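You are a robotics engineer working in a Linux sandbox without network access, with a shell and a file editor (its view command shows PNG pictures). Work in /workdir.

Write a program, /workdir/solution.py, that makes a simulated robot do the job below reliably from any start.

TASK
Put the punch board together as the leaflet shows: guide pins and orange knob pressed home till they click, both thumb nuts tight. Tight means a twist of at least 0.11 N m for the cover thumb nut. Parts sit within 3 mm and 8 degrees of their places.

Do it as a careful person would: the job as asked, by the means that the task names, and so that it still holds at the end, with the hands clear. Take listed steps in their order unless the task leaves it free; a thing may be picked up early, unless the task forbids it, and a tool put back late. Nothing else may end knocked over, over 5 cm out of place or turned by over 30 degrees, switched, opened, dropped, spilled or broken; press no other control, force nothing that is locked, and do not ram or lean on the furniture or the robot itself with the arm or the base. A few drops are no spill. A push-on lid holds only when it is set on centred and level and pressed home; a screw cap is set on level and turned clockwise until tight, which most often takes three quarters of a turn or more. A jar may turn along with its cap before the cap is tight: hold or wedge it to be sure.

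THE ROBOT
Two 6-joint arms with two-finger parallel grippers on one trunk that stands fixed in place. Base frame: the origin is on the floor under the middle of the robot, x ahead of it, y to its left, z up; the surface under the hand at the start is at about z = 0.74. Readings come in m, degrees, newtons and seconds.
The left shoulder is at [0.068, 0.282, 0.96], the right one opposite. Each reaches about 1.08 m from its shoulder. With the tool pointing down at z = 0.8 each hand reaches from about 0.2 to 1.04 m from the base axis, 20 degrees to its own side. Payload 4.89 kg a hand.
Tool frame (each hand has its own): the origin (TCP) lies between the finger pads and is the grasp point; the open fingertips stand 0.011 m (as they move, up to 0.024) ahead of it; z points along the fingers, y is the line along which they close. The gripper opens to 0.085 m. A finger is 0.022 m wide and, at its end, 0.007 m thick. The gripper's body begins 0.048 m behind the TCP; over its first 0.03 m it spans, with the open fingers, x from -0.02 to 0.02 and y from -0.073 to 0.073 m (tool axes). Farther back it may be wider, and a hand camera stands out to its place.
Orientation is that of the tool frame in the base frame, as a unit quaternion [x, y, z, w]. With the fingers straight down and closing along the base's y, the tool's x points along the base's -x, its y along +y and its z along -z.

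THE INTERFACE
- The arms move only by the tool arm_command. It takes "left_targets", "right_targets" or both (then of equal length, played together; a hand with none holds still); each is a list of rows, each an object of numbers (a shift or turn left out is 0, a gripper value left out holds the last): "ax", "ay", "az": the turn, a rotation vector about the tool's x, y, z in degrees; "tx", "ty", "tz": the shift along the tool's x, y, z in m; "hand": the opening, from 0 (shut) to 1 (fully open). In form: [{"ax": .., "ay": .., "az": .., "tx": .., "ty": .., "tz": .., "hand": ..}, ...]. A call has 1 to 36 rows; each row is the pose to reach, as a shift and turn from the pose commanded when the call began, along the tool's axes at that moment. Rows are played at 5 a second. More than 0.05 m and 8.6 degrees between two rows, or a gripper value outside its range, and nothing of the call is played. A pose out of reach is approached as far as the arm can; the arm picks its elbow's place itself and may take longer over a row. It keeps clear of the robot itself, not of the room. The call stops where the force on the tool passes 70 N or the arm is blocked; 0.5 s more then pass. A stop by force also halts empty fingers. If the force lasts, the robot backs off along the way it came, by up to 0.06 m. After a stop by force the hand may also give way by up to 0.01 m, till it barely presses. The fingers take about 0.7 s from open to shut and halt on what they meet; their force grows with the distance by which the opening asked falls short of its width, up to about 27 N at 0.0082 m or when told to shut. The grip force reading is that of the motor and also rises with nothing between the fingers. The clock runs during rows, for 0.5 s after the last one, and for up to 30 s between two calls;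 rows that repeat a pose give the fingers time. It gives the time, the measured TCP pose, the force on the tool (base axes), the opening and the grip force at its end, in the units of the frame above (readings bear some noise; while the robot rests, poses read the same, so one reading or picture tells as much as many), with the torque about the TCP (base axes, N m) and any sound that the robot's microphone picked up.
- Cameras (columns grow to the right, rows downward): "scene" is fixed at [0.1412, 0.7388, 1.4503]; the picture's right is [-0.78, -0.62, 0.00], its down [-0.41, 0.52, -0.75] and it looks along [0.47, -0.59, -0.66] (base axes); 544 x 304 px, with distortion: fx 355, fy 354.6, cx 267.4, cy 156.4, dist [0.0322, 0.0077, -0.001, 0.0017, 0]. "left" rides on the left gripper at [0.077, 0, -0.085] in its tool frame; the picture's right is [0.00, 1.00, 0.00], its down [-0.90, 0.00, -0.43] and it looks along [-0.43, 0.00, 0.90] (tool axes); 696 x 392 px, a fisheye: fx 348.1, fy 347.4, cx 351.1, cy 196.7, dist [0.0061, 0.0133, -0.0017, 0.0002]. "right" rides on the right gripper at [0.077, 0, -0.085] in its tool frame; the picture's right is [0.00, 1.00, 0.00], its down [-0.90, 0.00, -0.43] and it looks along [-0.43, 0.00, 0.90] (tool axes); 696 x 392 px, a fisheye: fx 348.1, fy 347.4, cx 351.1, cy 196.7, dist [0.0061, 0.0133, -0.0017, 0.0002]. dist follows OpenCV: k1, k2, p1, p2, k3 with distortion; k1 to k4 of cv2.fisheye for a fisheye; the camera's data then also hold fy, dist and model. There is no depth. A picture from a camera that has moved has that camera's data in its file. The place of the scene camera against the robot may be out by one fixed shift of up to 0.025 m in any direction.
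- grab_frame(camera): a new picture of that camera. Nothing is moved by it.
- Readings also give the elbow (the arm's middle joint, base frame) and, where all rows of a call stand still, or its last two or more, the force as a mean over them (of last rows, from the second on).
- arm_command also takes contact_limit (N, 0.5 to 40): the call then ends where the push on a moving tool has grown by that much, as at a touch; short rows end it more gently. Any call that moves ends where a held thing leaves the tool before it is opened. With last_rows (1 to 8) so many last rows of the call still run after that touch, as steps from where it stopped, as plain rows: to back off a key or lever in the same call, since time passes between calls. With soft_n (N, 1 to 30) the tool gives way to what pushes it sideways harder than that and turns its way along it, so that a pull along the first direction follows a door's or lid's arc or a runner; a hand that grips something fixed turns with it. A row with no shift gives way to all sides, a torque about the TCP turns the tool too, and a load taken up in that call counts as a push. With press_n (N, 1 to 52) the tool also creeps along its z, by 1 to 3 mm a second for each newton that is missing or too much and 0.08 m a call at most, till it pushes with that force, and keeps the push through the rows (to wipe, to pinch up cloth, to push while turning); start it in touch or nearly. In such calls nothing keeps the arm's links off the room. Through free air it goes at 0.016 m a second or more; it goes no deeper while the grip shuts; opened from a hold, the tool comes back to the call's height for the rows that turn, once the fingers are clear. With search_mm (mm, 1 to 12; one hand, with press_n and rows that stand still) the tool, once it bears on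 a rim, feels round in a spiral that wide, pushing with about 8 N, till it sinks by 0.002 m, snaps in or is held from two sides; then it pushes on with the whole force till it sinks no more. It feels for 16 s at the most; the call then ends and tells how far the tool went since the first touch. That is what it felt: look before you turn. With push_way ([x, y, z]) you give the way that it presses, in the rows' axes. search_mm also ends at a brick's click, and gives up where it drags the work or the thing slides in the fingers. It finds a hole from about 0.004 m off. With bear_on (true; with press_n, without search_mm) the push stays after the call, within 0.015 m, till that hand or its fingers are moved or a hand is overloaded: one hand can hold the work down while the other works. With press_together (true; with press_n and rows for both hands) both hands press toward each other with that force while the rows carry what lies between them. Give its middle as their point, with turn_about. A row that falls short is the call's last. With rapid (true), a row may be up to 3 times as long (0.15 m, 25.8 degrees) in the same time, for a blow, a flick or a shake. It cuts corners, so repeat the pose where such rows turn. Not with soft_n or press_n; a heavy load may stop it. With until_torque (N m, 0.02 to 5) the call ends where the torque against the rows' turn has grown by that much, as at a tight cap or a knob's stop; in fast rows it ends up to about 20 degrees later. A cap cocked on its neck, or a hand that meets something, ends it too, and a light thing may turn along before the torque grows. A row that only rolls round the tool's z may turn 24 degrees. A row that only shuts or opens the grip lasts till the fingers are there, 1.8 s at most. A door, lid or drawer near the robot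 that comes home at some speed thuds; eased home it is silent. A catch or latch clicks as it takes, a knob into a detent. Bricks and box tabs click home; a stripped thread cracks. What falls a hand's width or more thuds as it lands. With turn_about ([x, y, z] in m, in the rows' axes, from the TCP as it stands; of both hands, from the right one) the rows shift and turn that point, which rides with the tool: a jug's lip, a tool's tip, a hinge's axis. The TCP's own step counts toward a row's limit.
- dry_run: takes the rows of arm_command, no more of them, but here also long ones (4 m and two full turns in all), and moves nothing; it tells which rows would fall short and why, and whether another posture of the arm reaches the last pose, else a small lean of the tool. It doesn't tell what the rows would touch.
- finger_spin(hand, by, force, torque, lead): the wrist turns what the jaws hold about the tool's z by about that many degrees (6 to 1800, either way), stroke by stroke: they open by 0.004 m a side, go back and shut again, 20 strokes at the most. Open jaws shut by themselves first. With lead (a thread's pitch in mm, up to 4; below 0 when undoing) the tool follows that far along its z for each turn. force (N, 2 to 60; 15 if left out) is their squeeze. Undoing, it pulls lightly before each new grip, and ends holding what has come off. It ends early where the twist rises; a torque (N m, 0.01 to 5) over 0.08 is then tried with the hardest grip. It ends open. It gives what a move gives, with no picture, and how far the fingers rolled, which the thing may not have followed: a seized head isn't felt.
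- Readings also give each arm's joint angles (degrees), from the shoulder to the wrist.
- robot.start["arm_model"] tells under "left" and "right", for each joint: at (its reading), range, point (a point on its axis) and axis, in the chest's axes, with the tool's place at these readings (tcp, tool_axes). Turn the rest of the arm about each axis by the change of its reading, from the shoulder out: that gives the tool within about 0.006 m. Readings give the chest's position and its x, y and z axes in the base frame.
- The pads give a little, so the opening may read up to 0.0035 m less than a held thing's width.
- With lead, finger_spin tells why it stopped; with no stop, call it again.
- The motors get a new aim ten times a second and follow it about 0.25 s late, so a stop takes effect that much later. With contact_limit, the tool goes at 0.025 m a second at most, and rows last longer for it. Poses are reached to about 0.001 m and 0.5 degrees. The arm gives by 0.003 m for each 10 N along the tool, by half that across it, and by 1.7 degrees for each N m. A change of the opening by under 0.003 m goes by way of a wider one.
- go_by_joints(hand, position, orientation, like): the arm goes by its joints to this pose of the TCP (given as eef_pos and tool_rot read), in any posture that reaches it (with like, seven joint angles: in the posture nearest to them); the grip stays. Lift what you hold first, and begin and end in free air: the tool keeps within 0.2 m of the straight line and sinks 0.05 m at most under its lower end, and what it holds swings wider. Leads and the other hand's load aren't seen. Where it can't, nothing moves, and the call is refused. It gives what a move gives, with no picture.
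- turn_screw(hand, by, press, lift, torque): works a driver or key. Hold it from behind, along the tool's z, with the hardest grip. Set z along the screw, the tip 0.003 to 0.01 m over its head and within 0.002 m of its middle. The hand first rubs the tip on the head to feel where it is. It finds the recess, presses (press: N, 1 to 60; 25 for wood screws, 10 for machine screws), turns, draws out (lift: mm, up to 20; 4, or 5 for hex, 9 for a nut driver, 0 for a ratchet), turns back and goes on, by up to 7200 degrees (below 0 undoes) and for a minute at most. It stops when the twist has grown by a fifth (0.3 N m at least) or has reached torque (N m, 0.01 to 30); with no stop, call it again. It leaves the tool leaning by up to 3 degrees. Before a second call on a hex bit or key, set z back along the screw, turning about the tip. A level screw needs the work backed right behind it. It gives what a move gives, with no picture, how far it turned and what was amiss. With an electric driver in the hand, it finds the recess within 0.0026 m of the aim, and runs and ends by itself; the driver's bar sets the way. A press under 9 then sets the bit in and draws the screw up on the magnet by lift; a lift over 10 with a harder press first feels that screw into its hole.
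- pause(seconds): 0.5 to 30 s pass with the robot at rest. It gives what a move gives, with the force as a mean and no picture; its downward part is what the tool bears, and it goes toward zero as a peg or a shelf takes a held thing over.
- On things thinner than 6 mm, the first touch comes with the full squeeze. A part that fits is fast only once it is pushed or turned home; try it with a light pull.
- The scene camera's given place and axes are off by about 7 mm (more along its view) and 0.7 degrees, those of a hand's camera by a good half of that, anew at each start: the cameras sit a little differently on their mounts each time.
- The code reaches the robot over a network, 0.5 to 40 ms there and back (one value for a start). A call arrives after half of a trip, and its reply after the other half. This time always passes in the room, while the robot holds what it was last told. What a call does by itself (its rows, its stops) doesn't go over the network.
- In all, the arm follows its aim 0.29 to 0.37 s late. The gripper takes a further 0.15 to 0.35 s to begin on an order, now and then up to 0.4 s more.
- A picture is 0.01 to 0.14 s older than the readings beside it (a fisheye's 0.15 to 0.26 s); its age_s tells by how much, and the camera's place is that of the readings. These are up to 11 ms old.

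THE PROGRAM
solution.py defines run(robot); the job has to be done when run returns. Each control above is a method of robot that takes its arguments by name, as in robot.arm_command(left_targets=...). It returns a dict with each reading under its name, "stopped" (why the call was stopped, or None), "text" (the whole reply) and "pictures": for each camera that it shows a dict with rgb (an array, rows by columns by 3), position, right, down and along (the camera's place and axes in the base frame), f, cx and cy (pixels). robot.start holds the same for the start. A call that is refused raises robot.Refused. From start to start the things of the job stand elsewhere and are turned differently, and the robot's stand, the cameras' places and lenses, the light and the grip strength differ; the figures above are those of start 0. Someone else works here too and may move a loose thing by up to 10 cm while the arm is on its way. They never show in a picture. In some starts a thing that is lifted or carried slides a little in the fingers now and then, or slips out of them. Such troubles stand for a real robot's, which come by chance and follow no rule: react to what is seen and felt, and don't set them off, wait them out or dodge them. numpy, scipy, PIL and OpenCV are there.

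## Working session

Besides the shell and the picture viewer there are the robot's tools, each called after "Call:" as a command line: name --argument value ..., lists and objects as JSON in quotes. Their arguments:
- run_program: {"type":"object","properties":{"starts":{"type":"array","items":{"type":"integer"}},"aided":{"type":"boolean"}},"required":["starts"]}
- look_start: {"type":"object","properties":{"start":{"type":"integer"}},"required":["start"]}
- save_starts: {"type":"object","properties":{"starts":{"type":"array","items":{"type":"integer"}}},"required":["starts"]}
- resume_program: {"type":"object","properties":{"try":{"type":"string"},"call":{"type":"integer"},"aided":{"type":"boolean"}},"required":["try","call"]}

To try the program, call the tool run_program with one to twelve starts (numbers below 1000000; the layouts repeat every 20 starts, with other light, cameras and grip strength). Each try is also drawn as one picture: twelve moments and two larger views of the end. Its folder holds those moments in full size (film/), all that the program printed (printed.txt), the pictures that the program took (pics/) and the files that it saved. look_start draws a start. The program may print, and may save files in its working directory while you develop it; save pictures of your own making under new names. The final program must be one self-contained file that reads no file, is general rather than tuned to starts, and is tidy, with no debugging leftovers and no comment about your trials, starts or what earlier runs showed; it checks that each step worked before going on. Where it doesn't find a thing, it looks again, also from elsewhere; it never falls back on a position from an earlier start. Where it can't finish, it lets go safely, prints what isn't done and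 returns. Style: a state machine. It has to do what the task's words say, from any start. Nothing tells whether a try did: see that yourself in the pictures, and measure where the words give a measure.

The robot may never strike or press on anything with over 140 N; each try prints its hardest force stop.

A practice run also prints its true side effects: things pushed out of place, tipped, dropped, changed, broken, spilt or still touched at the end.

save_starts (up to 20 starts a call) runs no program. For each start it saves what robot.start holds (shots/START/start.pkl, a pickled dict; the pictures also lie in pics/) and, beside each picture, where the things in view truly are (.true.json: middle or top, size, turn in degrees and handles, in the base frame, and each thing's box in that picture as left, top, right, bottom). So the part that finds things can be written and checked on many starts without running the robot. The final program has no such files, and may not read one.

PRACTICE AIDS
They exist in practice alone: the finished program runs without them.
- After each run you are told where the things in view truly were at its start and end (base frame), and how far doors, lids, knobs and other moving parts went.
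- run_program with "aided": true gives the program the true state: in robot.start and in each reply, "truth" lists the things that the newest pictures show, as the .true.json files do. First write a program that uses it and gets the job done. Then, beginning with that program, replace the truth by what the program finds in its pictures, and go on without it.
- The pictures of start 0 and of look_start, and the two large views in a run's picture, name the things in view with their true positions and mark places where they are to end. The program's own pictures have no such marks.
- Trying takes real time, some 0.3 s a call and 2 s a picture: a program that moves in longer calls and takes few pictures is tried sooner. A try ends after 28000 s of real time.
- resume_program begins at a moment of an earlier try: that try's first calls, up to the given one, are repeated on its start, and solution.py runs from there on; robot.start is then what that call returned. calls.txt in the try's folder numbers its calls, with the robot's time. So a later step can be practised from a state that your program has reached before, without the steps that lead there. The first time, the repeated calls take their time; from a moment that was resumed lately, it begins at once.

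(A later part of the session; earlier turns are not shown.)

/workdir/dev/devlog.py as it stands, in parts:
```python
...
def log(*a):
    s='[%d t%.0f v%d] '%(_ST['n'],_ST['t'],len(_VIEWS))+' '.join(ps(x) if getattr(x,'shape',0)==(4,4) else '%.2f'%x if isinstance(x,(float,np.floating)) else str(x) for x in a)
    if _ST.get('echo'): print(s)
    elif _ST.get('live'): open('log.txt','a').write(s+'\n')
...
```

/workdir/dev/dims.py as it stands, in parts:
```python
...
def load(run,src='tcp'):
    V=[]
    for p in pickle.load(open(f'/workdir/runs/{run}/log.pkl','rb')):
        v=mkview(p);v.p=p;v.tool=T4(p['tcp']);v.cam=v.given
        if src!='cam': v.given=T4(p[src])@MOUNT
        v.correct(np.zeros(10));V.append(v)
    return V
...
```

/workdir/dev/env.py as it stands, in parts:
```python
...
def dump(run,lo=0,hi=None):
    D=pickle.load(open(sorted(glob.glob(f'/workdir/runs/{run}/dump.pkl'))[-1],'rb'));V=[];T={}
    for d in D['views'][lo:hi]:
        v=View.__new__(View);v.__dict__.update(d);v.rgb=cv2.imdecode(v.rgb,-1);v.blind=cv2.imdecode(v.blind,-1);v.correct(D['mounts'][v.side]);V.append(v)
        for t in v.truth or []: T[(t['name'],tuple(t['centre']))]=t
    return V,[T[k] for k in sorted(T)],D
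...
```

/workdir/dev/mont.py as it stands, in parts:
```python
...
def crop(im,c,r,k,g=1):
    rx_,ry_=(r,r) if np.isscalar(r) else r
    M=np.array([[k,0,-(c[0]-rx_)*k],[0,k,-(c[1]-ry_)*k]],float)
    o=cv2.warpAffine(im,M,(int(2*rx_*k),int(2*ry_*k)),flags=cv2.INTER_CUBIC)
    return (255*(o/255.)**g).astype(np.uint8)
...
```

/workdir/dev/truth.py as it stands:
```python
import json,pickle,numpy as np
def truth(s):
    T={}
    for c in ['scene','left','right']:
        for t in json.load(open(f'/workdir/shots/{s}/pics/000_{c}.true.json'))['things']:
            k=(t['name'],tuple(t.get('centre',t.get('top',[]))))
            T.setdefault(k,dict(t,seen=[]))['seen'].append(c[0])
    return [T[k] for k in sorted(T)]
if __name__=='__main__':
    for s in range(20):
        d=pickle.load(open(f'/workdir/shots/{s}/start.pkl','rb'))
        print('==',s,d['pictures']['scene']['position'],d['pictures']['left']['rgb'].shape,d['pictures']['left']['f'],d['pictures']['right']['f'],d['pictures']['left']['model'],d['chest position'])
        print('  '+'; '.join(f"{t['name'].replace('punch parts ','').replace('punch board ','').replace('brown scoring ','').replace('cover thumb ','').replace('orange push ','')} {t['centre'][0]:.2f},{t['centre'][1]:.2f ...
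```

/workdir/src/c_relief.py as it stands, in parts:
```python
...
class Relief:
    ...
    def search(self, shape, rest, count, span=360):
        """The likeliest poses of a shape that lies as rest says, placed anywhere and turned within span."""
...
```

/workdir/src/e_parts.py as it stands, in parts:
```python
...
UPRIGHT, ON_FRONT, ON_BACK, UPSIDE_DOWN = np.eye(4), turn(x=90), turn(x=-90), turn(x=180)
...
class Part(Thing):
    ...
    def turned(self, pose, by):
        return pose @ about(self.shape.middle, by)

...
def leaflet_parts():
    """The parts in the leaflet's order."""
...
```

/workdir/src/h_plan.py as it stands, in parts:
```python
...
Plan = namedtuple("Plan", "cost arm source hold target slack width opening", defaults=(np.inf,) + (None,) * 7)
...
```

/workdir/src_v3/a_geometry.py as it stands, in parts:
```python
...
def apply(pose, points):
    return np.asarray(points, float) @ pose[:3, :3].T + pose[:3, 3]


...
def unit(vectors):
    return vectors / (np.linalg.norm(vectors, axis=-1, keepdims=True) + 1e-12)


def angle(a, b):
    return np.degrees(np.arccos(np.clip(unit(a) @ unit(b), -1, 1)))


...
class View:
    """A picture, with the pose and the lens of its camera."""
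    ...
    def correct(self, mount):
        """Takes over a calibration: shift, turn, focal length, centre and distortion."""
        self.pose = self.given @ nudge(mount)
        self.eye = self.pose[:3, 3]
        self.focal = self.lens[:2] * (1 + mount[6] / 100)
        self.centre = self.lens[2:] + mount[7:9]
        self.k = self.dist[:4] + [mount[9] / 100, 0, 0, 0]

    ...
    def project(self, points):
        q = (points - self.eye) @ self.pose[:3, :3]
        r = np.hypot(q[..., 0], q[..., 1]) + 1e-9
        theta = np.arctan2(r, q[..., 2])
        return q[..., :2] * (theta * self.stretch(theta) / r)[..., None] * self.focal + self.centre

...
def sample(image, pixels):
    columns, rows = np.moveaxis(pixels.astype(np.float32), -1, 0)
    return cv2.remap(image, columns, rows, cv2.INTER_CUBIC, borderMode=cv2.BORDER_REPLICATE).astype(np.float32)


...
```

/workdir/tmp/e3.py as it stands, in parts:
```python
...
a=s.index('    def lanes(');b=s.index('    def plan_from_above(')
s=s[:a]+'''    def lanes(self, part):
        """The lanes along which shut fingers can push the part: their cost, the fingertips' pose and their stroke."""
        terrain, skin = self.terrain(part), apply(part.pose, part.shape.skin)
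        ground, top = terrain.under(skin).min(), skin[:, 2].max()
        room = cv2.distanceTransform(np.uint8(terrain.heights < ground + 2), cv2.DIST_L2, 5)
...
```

```bash
cd /workdir && grep -E "seat (left|right|die)|snap |touch|pressed|home|host" runs/017_start106/log.txt | cut -c1-190 | head -44; cat > tmp/v.py <<'E'
exec(open('dev/env.py').read())
run=sys.argv[1];c=np.array(eval(sys.argv[2]),float);r=int(sys.argv[3]);ns=list(map(int,sys.argv[4:]))
V,T,D=dump(run,min(ns),max(ns)+1);V=[V[n-min(ns)] for n in ns]
ims=[cv2.resize(crop(v.rgb,v.project(c),r,400/2/r,.6),(400,400)) for v in V]
while len(ims)%4 and len(ims)>4: ims.append(0*ims[0])
cv2.imwrite('tmp/a.png',np.vstack([np.hstack(ims[i:i+4]) for i in range(0,len(ims),4)])[...,::-1])
E
python3 tmp/v.py 017_start106 725,50,775 65 149 150 151 152
```

```text
[89 t192 v39] home 0.15 [ 0.44 -0.05] [-0.6  0.5 -0.2]
[96 t203 v41]    seat die block (-0.5 44.0 4.4 | -0.1 -0.1 0.5) 0.85 [ 0.49 -0.17  0.55] False TRUE [731.  52. 752.] tilt 0 z [0.745, 0.76]
[96 t203 v41]    host die block (-0.5 44.0 4.4 | -0.0 -0.1 0.5) TRUE [731.  52. 752.] tilt 0 z [0.745, 0.76]
[144 t299 v56] home 0.40 [ 0.2  -0.07] [0.4 0.3 0.9]
[144 t299 v56] STATE snap left guide pin
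[145 t302 v56]    pressed 12 [706.   27.8 789.5] [-1.33  0.9  10.44] False
[147 t304 v56] snap 0.50 [-0.   -0.27] [0.53 0.1  1.6 ] False
[148 t307 v56]    pressed 15 [706.5  27.2 789.4] [-1.26  1.18 13.1 ] False
[150 t310 v56] snap 0.40 [0.5  0.33] [-0.58 -0.64  1.58] False
[158 t322 v59]    seat left guide pin (-12.9 54.5 10.0 | -0.0 -0.0 -0.2) 0.73 [0.61 0.33 0.78] False TRUE [725.  36. 769.] tilt 180 z [0.75, 0.788]
[161 t330 v59] touch [-0.04  0.29  0.34] [726.6  39.4 811.9]
[162 t333 v59]    pressed 16 [727.5  38.9 811. ] [-0.01  0.09 14.31] False
[165 t338 v59]    pressed 24 [728.6  38.  810.8] [ 0.43 -0.06 20.81] False
[169 t345 v59]    pressed 32 [729.3  38.  810.4] [ 0.15 -0.03 26.41] False
[173 t353 v59]    pressed 40 [731.5  35.8 809.8] [ 1.47 -0.97 31.99] False
[182 t367 v61]    seat left guide pin (-13.0 55.0 10.9 | -0.0 -0.0 -0.8) 0.66 [0.71 1.22 1.33] True TRUE [724.  36. 769.] tilt 180 z [0.75, 0.788]
[182 t367 v61]    host die block (-0.3 44.1 4.3 | -0.0 -0.2 -0.6) TRUE [731.  52. 752.] tilt 0 z [0.745, 0.76]
[244 t491 v78] home 6.63 [ 0.45 -0.07] [-0.5  0.1  1.1]
[244 t491 v78] STATE snap right guide pin
[245 t494 v78]    pressed 12 [695.6  56.1 789.5] [-1.41  1.47 11.06] False
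[247 t496 v78] snap 6.63 [ 0.55 -0.47] [-0.02  0.5  -0.08] False
[248 t499 v78]    pressed 15 [696.1  56.  789.3] [-1.06  1.15 13.64] False
[250 t502 v78] snap 6.23 [ 0.45 -0.57] [0.39 0.19 1.76] False
[258 t513 v81]    seat right guide pin (12.2 55.9 9.6 | -0.0 0.6 1.0) 0.86 [0.28 0.17 1.71] False TRUE [716.  60. 769.] tilt 180 z [0.75, 0.788]
[261 t522 v81] touch [ 0.3  -0.04  0.7 ] [716.5  63.5 811.8]
[262 t524 v81]    pressed 16 [717.8  62.8 811.2] [ 0.07 -0.32 14.45] False
[266 t531 v81]    pressed 24 [719.1  61.4 810.9] [ 0.27 -1.15 20.31] False
[270 t538 v81]    pressed 32 [720.1  60.2 810.4] [ 0.24 -1.44 26.23] False
[274 t546 v81]    pressed 40 [722.2  59.2 809.9] [ 1.44 -2.97 32.08] False
[284 t562 v83]    seat right guide pin (13.6 54.9 9.3 | -0.0 0.5 -0.2) 0.70 [ 1.18 -0.11  0.83] True TRUE [716.  61. 769.] tilt 180 z [0.75, 0.788]
[284 t562 v83]    host die block (0.4 44.2 4.6 | -0.1 0.1 -0.8) TRUE [730.  52. 752.] tilt 0 z [0.745, 0.76]
[336 t672 v100] home -3.42 [0.71 0.34] [-0.5  0.8  0.4]
[343 t682 v102]    seat left spring (-12.3 55.1 20.3 | -0.1 0.2 -1.1) 0.72 [0.29 0.9  0.3 ] False TRUE [724.  36. 767.] tilt 0 z [0.76, 0.774]
[343 t682 v102]    host die block (0.2 44.2 5.1 | -0.3 -0.1 0.8) TRUE [730.  52. 752.] tilt 0 z [0.745, 0.76]
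[394 t794 v119] home -1.16 [ 0.81 -0.5 ] [0.1 0.2 0.2]
[401 t805 v121]    seat right spring (12.0 54.5 20.2 | -0.4 -0.5 4.6) 0.72 [1.57 0.01 3.75] False TRUE [717.  60. 767.] tilt 0 z [0.76, 0.774]
[401 t805 v121]    host die block (0.3 44.1 4.9 | -0.4 -0.1 0.8) TRUE [731.  52. 752.] tilt 0 z [0.745, 0.76]
[477 t975 v147] home 14.65 [0.15 0.41] [-0.3 -0.6  0.8]
[480 t986 v148]    pressed 7 [722.3  52.2 799.3] [ 0.37 -0.44  5.07] False
[547 t1126 v176] home 13.58 [ 0.54 -0.31] [ 0.6  0.  -0.1]
[550 t1134 v177]    pressed 7 [730.9  51.9 794.6] [-0.16  0.3   4.03] False
[598 t1233 v195] home 13.55 [0.14 0.27] [0.  0.4 0.6]
[601 t1240 v196]    pressed 7 [730.2  54.3 792.9] [-0.15 -0.15  3.84] False
[650 t1342 v214] home 13.81 [0.74 0.47] [0.2 0.4 0.6]
```

```bash
cd /workdir && cat > tmp/pins.py <<'E'
import glob,re,collections
C=collections.Counter()
for d in sorted(glob.glob('runs/01[0-7]*/log.txt')):
    click=None
    for l in open(d):
        m=re.search(r'STATE (\w+) (.*)',l)
        if m: st,part=m[1],m[2]
        if m and st=='insert': click='early'
        m=re.search(r'pressed .* (True|False)$',l)
        if m: click=m[1]
        m=re.search(r'v(\d+)\]\s+seat (\w+ (guide pin|spring)).* tilt (\d+)',l)
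        if m:
            t=int(m[4])>90;C[m[3],t,click if m[3]!='spring' else '']+=1
            if t or click=='False' and m[3]!='spring': print(d[5:-8],m[1],m[2],m[4],click)
print(C)
E
python3 tmp/pins.py; ls start0/pics; grep -i -E "pin" start0/pics/000_left.json | head -3 | cut -c1-300; python3 - <<'E'
import json,glob
for f in glob.glob('/workdir/shots/0/pics/*.true.json'):
    for t in json.load(open(f)) if isinstance(json.load(open(f)),list) else json.load(open(f)).get('things',[]):
        if 'pin' in t['name']: print(t);break
E
```

```text
013_start43 48 left guide pin 90 False
013_start43 50 left guide pin 90 False
013_start45 133 left spring 180 early
013_start48 56 right guide pin 65 False
013_start48 58 right guide pin 65 False
013_start48 65 right guide pin 90 False
013_start48 67 right guide pin 90 False
013_start53 62 left guide pin 90 False
013_start53 64 left guide pin 90 False
016_start68 124 right spring 180 early
017_start101 119 right spring 180 early
017_start105 69 left guide pin 180 False
017_start105 71 left guide pin 180 False
017_start106 59 left guide pin 180 False
017_start106 61 left guide pin 180 False
017_start106 81 right guide pin 180 False
017_start106 83 right guide pin 180 False
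Counter({('guide pin', False, 'True'): 60, ('spring', False, ''): 59, ('guide pin', False, 'False'): 8, ('guide pin', True, 'False'): 6, ('spring', True, ''): 3, ('guide pin', False, 'early'): 2})
000_left.json
000_left.png
000_right.json
000_right.png
000_scene.json
000_scene.png
{'name': 'guide pin', 'centre': [0.556, 0.354, 0.765], 'size': [0.006, 0.006, 0.038], 'yaw': -85.0, 'tilt': 0, 'foot_top_z': [0.746, 0.784], 'box': [233, 214, 237, 223]}
{'name': 'guide pin', 'centre': [0.556, 0.354, 0.765], 'size': [0.006, 0.006, 0.038], 'yaw': -85.0, 'tilt': 0, 'foot_top_z': [0.746, 0.784], 'box': [724, 142, 739, 152]}
{'name': 'guide pin', 'centre': [0.556, 0.354, 0.765], 'size': [0.006, 0.006, 0.038], 'yaw': -85.0, 'tilt': 0, 'foot_top_z': [0.746, 0.784]}
```

```bash
cd /workdir && cat > tmp/pins2.py <<'E'
exec(open('dev/env.py').read());cv2.setNumThreads(1)
C=[]
def mk(D,x):
    v=View.__new__(View);v.__dict__.update(x);v.rgb=cv2.imdecode(v.rgb,-1);v.blind=cv2.imdecode(v.blind,-1);v.correct(D['mounts'][v.side]);return v
for d in sorted(glob.glob('runs/01[567]*/dump.pkl')):
    run=d.split('/')[1];D=pickle.load(open(d,'rb'));S=D['snaps']
    for i,(a,b,c) in enumerate(zip(S,S[1:],S[2:])):
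        k=a['part']
        if a['state']=='locate' and b['state']=='pick' and c['state']=='grasp' and k in (1,2,3,4) and abs(b['things'][4+k]['pose'][2,2])<.5:
            src=Plan(*c['way']).source;tgt=Plan(*c['way']).target;e=S[i+3];tilt=None
            if e['state'] in('carry','lay_down') and D['views'][e['v']]['state']==e['state']:
                x=D['views'][e['v']];t=min([t for t in x['truth'] if ('guide' if k<3 else 'spring') in t['name']],key=lambda t:np.linalg.norm(np.array(t['centre'])*1000-x['tool'][:3,3]));tilt=t['tilt']
            print(run,k,a['v'],tilt,round(tgt[2,2],1))
            if tilt is not None and tgt[2,2]>.9:
                P=leaflet_parts()[k];C.append((run,k,src if tilt<90 else P.turned(src,UPSIDE_DOWN),[mk(D,x) for x in D['views'][a['v']:c['v']]]))
pickle.dump(C,open('tmp/lying.pkl','wb'))
def rect(v,P,L,W,k=10):
    c=apply(P,(0,0,L/2));ax=P[:3,2];n=unit(np.cross(ax,v.eye-c))
    u,w=np.meshgrid(np.arange(-L/2-3,L/2+3,1/k),np.arange(-W,W,1/k));im=sample(v.rgb,v.project(c+u[...,None]*ax+w[...,None]*n))
    return (255*np.clip(im/255,0,1)**.7).astype(np.uint8)
rows=[np.hstack([rect(v,P,37.5,6) for v in (V[0],V[1],V[-1])]) for r,k,P,V in C if k<3]
cv2.imwrite('tmp/a.png',np.vstack(rows)[...,::-1])
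rows=[np.hstack([rect(v,P,13.8,9) for v in (V[0],V[1],V[2],V[3],V[-1])]) for r,k,P,V in C if k>2]
cv2.imwrite('tmp/b.png',np.vstack(rows)[...,::-1])
E
python3 tmp/pins2.py
```

```text
016_start68 4 110 91 0.0
016_start68 4 116 178 1.0
017_start101 2 57 89 0.0
017_start101 2 61 1 1.0
017_start102 1 62 None 1.0
017_start104 2 111 None 1.0
017_start105 1 60 178 1.0
017_start106 1 50 180 1.0
017_start106 2 70 90 0.0
017_start106 2 74 179 1.0
017_start107 1 51 3 1.0
017_start108 3 64 89 0.0
017_start108 3 70 None 1.0
017_start108 3 81 1 1.0
017_start109 2 81 1 1.0
017_start109 3 98 90 0.0
017_start109 3 104 1 1.0
```

View /workdir/tmp/a.png

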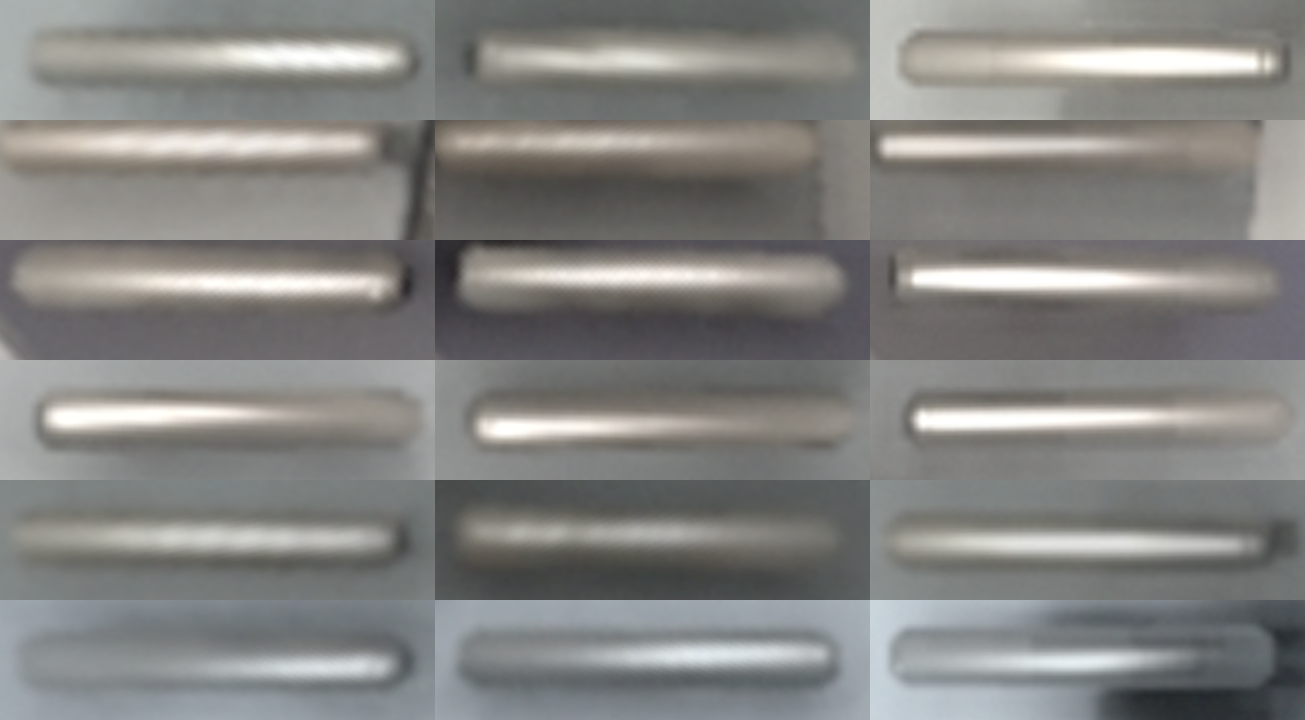

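View /workdir/tmp/b.png

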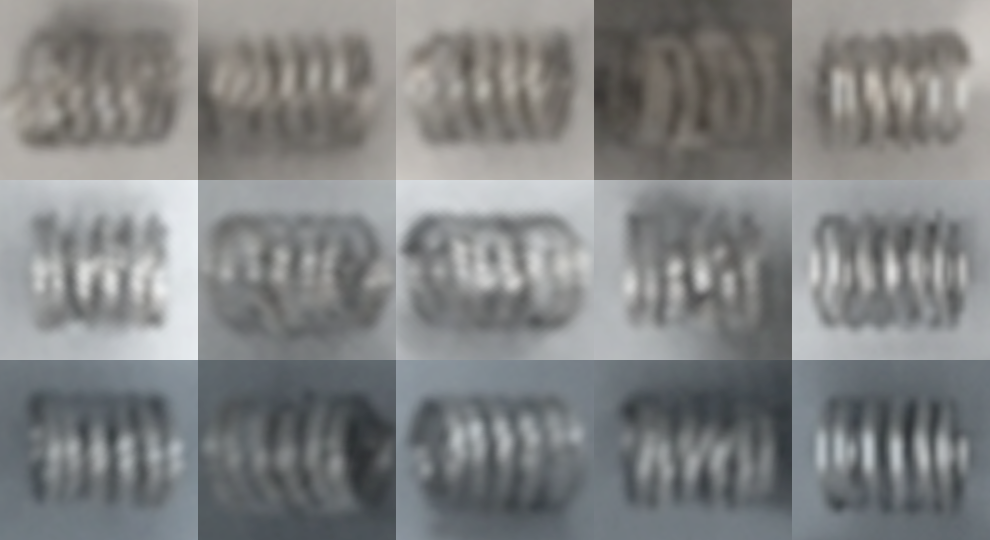

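```bash
cd /workdir && cat > tmp/pins3.py <<'E'
exec(open('dev/env.py').read())
import re
for run in '101 105 106 107 108 109'.split():
    run='017_start'+run;D=pickle.load(open(f'runs/{run}/dump.pkl','rb'));S=D['snaps']
    R={}
    for l in open(f'runs/{run}/replies.txt'):
        m=re.match(r'#(\d+) .*?_eef_pos: (\[.*?\])',l)
        if m: R[int(m[1])]=np.array(eval(m[2]))*1000
    for k in (1,2,3,4):
        Q=[s for s in S if s['part']==k];rec=[s for s in Q if s['state']=='recover']
        if len(rec)!=1: continue
        G=[Plan(*s['way']) for s in Q if s['state']=='grasp' and s['n']>rec[0]['n']];first=[Plan(*s['way']) for s in Q if s['state']=='grasp' and s['n']<rec[0]['n']][-1]
        if abs(G[0].source[2,2])>.5: print(run,k,'stood');continue
        e=[s for s in Q if s['state']=='insert'][-1];x=D['views'][e['v']-1];t=min([t for t in x['truth'] if ('guide' if k<3 else 'spring') in t['name']],key=lambda t:np.linalg.norm(np.array(t['centre'])*1000-x['tool'][:3,3]))
        sign=1 if t['tilt']<90 else -1
        for a,b in zip(G,G[1:]): sign*=np.sign(a.target[:3,2]@b.source[:3,2])
        top=sign*G[0].source[:3,2];trav=unit((first.target-first.source)[:3,3]*(1,1,0));mid=apply(G[0].source,leaflet_parts()[k].shape.middle)
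        print(run,k,'top vs travel %d'%angle(top,trav),'from hand',(mid-R[rec[0]['n']]).round(),'travel',trav.round(1))
E
python3 tmp/pins3.py; awk '/STATE insert orange/{f=1} f{print; n++} n>60{exit}' runs/017_start105/log.txt | grep -v " rec " | cut -c1-200 | head -32
```

```text
017_start101 2 top vs travel 47 from hand [ 36.  50. -78.] travel [ 0.3 -1.   0. ]
017_start101 3 stood
017_start105 1 top vs travel 2 from hand [ -8.  20. -49.] travel [ 0.2 -1.   0. ]
017_start106 1 top vs travel 17 from hand [ -0.  29. -49.] travel [-0. -1.  0.]
017_start106 2 top vs travel 6 from hand [ -8.  29. -47.] travel [-0. -1.  0.]
017_start106 3 stood
017_start106 4 stood
017_start107 1 top vs travel 22 from hand [ -9.  19. -48.] travel [ 0.5 -0.9  0. ]
017_start108 3 top vs travel 96 from hand [-16.  41. -45.] travel [ 0.5 -0.9  0. ]
017_start108 4 stood
017_start109 1 stood
017_start109 2 top vs travel 67 from hand [  9.  53. -49.] travel [ 0.4 -0.9  0. ]
017_start109 3 top vs travel 1 from hand [ -7.  26. -30.] travel [ 0.5 -0.9  0. ]
[553 t1444 v169] STATE insert orange knob
[556 t1451 v169] home 1.12 [ 0.26 -0.62] [-0.3  0.   3. ]
[556 t1451 v169] STATE snap orange knob
[557 t1454 v169]    pressed 12 [678.6 108.5 820.1] [-1.36 -0.47 10.31] False
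[559 t1456 v169] snap 1.52 [ 0.36 -0.82] [ 0.06 -0.22  0.51] False
[560 t1459 v169]    pressed 15 [678.7 108.3 820.1] [-1.45 -0.66 13.6 ] False
[563 t1463 v169] snap 1.82 [ 0.36 -0.32] [ 0.09 -0.29 -0.15] False
[564 t1463 v170] slide False [-0.   0.2  0.5] [ 0. -0. -0.] 0.54 w 29.70 expect [678.25 108.93 797.8 ] TRUE [678. 109. 798.] tilt 0 z [0.785, 0.811]
[564 t1463 v170] STATE release orange knob
[567 t1469 v170] STATE check orange knob
[571 t1474 v172] base (666.7 72.8 739.9 | -16.5 0.0 0.0) 0.80
[571 t1474 v172]    seat orange knob (0.3 38.4 44.7 | -0.0 0.2 5.2) 0.65 [2.87 1.01 5.19] False TRUE [678. 108. 797.] tilt 5 z [0.782, 0.812]
[575 t1482 v174] base (666.7 72.8 739.9 | -16.5 0.0 0.0) 0.81
[575 t1482 v174]    seat orange knob (0.4 38.0 44.2 | 0.0 0.1 4.8) 0.65 [3.18 0.59 4.8 ] False TRUE [678. 108. 797.] tilt 5 z [0.782, 0.812]
[575 t1482 v174] STATE search orange knob
[587 t1499 v180] base (666.9 73.0 739.9 | -16.5 0.0 0.0) 0.84
[587 t1499 v180] found orange knob None 0.48
[587 t1499 v180] STATE check orange knob
[591 t1510 v182] base (666.8 73.1 739.9 | -16.5 0.0 0.0) 0.84
[591 t1510 v182]    seat orange knob (0.8 38.3 43.9 | -0.0 -0.2 5.4) 0.56 [3.08 0.27 5.43] False TRUE [678. 108. 797.] tilt 5 z [0.782, 0.812]
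[595 t1519 v184] base (666.8 73.0 739.9 | -16.5 0.0 0.0) 0.82
[595 t1519 v184]    seat orange knob (0.6 38.2 44.0 | 0.0 0.1 5.0) 0.60 [3.09 0.32 4.99] False TRUE [678. 108. 797.] tilt 5 z [0.782, 0.812]
[595 t1519 v184] STATE search orange knob
[607 t1535 v190] base (666.7 73.0 739.9 | -16.4 0.0 0.0) 0.82
[607 t1535 v190] found orange knob (678.4 109.5 783.9 | -5.6 -1.6 4.8) 0.52
[607 t1535 v190] STATE locate orange knob
[611 t1546 v192]    flat (677.4 107.6 784.0 | -23.5 0.0 0.0) 0.41 False
[615 t1554 v194]    flat (677.6 107.9 784.0 | -23.2 0.0 0.0) 0.39 False
[615 t1554 v194] located (678.0 108.9 784.1 | -8.8 -0.7 3.4) [677.77 108.16 796.53] False TRUE [678. 108. 797.] tilt 5 z [0.782, 0.812]
[615 t1554 v194] STATE pick orange knob
[615 t1554 v194] plan True 1.71 right hold (-0.7 0.0 37.3 | -0.0 -4.0 180.0) pick (677.7 107.3 821.3 | -125.1 -0.7 179.1) put (678.5 112.0 820.8 | -133.9 -4.0 180.0) 44 0
[619 t1581 v195] hover (678.1 109.1 784.1 | -8.8 -0.6 3.8) 0.58 0.25
```

```bash
cd /workdir && grep -E "STATE search|found (left|right) guide|stand |located" runs/017_start104/log.txt | cut -c1-170 | sed -n 5,32p; grep -E "STATE search" runs/017_start102/log.txt; python3 dev/refind.py search 017_start104:58 017_start102 2>&1 | tail
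```

```text
[91 t199 v40] STATE search die block
[107 t222 v48] located (584.0 263.2 740.0 | -149.8 -0.0 -0.0) [583.98 263.22 747.4 ] True TRUE [584. 263. 747.] tilt 0 z [0.74, 0.755]
[135 t282 v56] located (677.6 324.2 746.0 | -88.3 -0.1 0.1) [677.57 324.24 764.77] True TRUE [677. 324. 765.] tilt 0 z [0.746, 0.784]
[146 t304 v57] STATE search left guide pin
[158 t316 v63]    stand left guide pin (677.0 324.2 746.0 | -88.3 0.0 0.4) 0.12
[158 t316 v63] found left guide pin None 0.48
[195 t372 v81]    stand left guide pin (677.5 325.1 746.0 | -88.5 -0.3 -0.1) 0.16
[195 t372 v81]    stand left guide pin (676.1 375.0 746.0 | -88.5 -0.3 -0.1) 0.57
[195 t372 v81]    stand right guide pin (677.5 325.1 746.0 | -88.5 -0.3 -0.1) 0.16
[195 t372 v81]    stand stylus (816.2 -431.5 745.9 | -90.9 -0.1 -0.2) 0.64
[195 t372 v81] found right guide pin (1027.8 -231.1 741.4 | 85.7 2.8 84.0) 0.54
[200 t413 v83] located (676.2 375.1 746.0 | -88.5 -0.0 0.1) [676.19 375.07 764.72] True TRUE [676. 375. 765.] tilt 0 z [0.746, 0.784]
[228 t476 v89] located (1023.4 -232.0 743.0 | 89.4 0.0 90.0) [1042.18 -232.21  743.  ] True TRUE [843. -28. 769.] tilt 1 z [0.75, 0.788]
[236 t497 v93] located (1030.1 -231.5 743.0 | 88.1 -0.0 90.0) [1048.85 -232.1   743.  ] True TRUE [843. -28. 769.] tilt 1 z [0.75, 0.788]
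[240 t509 v95] STATE search right guide pin
[252 t527 v101]    stand right guide pin (677.5 324.7 746.0 | -88.5 -0.0 0.0) 0.00
[252 t527 v101]    stand right guide pin (676.2 374.6 746.0 | -88.5 -0.0 0.0) 0.00
[252 t527 v101] found right guide pin (860.3 -130.9 761.3 | -165.9 -11.9 100.8) 0.52
[260 t546 v105] STATE search right guide pin
[272 t561 v111]    stand right guide pin (677.5 324.7 746.0 | -88.5 -0.0 0.0) 0.00
[272 t561 v111]    stand right guide pin (676.2 374.6 746.0 | -88.5 -0.0 0.0) 0.00
[272 t561 v111] found right guide pin (703.7 -81.3 751.6 | 4.4 3.7 90.2) 0.54
[280 t581 v115] located (702.7 -82.1 752.9 | 4.5 -0.0 90.0) [ 704.17 -100.77  752.92] True TRUE [843. -28. 769.] tilt 1 z [0.75, 0.788]
[297 t624 v120] STATE search right guide pin
[309 t638 v126]    stand right guide pin (677.4 325.0 746.0 | -88.5 -0.2 -0.0) 0.14
[309 t638 v126]    stand right guide pin (676.2 374.6 746.0 | -88.5 -0.0 -0.0) 0.07
[309 t638 v126] found right guide pin None 0.48
[347 t696 v144]    stand right guide pin (677.7 326.3 746.1 | -88.6 -0.4 -0.1) 0.13
[87 t187 v38] STATE search die block
[143 t297 v56] STATE search left guide pin
[171 t351 v65] STATE search left guide pin
017_start102 38 die block tilt 12 0.80 ('true', 13, array([-0.3, -0.3,  0.5])) 3s
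017_start102 56 left guide pin tilt 83 0.73 ('true', 90, array([ 0.1,  0.6, -1.7])) 4s
017_start102 65 left guide pin NONE ('true', 90, array([  6.8,  46.6, -22.4])) 6s
```

```bash
cd /workdir && python3 tmp/v.py 017_start104 688,231,749 45 57 58 59 60 && cp tmp/a.png tmp/b.png && python3 tmp/v.py 017_start102 733,112,753 45 65 66 67 68 && python3 -c "
import cv2,numpy as np
cv2.imwrite('tmp/a.png',np.vstack([cv2.imread('tmp/b.png'),cv2.imread('tmp/a.png')]))"; for r in 017_start104:57 017_start102:65; do ECHO=1 python3 dev/refind.py search $r 2>&1 | cut -c1-150 | head -20; done
```

```text
[0 t0 v0]    stand left guide pin (677.0 324.2 746.0 | -88.3 0.0 0.4) 0.12
[0 t0 v0]    rec left guide pin (533.0 138.2 742.1 | -179.5 -14.1 87.5) 0.57 [ 0.23  0.29 -0.62] 2.00 0 0
[0 t0 v0]    rec left guide pin (532.3 114.4 737.6 | 176.5 13.3 80.5) 0.51 [ 0.23  0.28 -0.72] 2.00 0 0
[0 t0 v0]    rec left guide pin (532.3 51.9 734.6 | 177.4 -16.3 98.8) 0.52 [ 0.21  0.26 -0.66] 2.00 0 0
[0 t0 v0]    rec left guide pin (532.9 46.0 738.1 | 179.9 -3.4 85.1) 0.51 [ 0.23  0.28 -0.59] 2.02 0 0
[0 t0 v0]    rec left guide pin (532.7 63.0 734.0 | -170.1 29.4 106.8) 0.55 [ 0.2   0.24 -0.67] 2.00 0 0
[0 t0 v0]    rec left guide pin (533.0 90.4 743.5 | -179.0 -0.1 99.4) 0.58 [ 0.22  0.27 -0.72] 2.00 0 0
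[0 t0 v0]    rec left guide pin (502.4 62.1 744.2 | 71.0 -16.8 22.1) 0.57 [ 0.25  0.28 -0.5 ] 1.00 0 0
[0 t0 v0]    rec left guide pin (511.6 48.5 779.5 | -126.3 18.1 156.5) 0.57 [ 0.25  0.28 -0.49] 1.00 0 0
[0 t0 v0]    rec left guide pin (533.8 137.5 763.3 | 179.9 -0.0 104.7) 0.55 [ 0.23  0.28 -0.63] 2.00 0 0
[0 t0 v0]    rec left guide pin (532.3 51.9 734.6 | 178.6 -8.6 98.6) 0.52 [ 0.21  0.26 -0.66] 2.00 0 0
[0 t0 v0]    rec left guide pin (533.8 97.8 763.6 | -179.7 0.2 102.0) 0.53 [ 0.23  0.27 -0.71] 2.00 0 0
[0 t0 v0]    rec left guide pin (532.7 63.8 735.2 | -166.6 37.1 109.7) 0.55 [ 0.21  0.25 -0.67] 2.00 0 0
[0 t0 v0] found left guide pin None 0.48
017_start104 57 left guide pin NONE ('true', 90, array([ -7.2,  26.3, -26.2])) 5s
[0 t0 v0] base (725.7 14.6 739.8 | 95.0 -0.0 0.0) 0.82
[0 t0 v0]    stand left guide pin (624.8 370.2 746.0 | -90.0 -0.0 0.0) 0.00
[0 t0 v0]    rec left guide pin (726.0 129.7 748.2 | 22.8 20.3 91.2) 0.83 [ 0.05  0.02 -0.69] 0.27 3.98 0
[0 t0 v0]    rec left guide pin (646.5 195.5 742.8 | -90.6 -0.2 91.1) 0.72 [-0.01 -0.02 -0.72] 0.45 1.74 0
[0 t0 v0]    rec left guide pin (808.9 88.6 750.4 | 4.2 -11.9 88.1) 0.38 [ 0.02 -0.14 -1.15] 1.94 1.25 0
[0 t0 v0]    rec left guide pin (650.8 195.3 743.5 | 83.3 1.6 75.2) 0.37 [-0.01 -0.   -0.7 ] 1.84 1.33 0
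[0 t0 v0]    rec left guide pin (804.0 73.0 749.5 | 6.6 18.7 92.8) 0.84 [ 0.18  0.13 -0.97] 0.83 3.95 0
[0 t0 v0]    rec left guide pin (651.6 190.8 738.8 | -83.2 0.6 74.5) 0.36 [ 0.   -0.01  0.14] 1.00 0 0
[0 t0 v0]    rec left guide pin (726.0 129.7 748.2 | 22.7 15.2 91.1) 0.83 [ 0.05  0.02 -0.69] 0.28 4.00 0
[0 t0 v0]    rec left guide pin (606.3 197.2 738.8 | 77.9 -2.4 60.8) 0.49 [-0.02 -0.01 -0.71] 0.74 1.80 0
[0 t0 v0]    rec left guide pin (809.0 88.6 750.5 | 3.1 16.8 88.0) 0.38 [ 0.02 -0.14 -1.15] 1.95 1.20 0
[0 t0 v0]    rec left guide pin (739.7 97.4 742.9 | -160.7 19.8 62.4) 0.56 [ 0.04  0.01 -0.84] 1.29 3.96 0
[0 t0 v0]    rec left guide pin (657.3 124.1 753.7 | 179.2 -2.5 15.9) 0.38 [ 0.03 -0.06 -1.03] 1.86 0 0
[0 t0 v0]    rec left guide pin (803.9 53.7 756.9 | -178.6 6.8 115.6) 0.47 [ 0.17  0.1  -0.95] 1.13 3.98 0
[0 t0 v0] found left guide pin None 0.48
017_start102 65 left guide pin NONE ('true', 90, array([  6.8,  46.6, -22.4])) 7s
```

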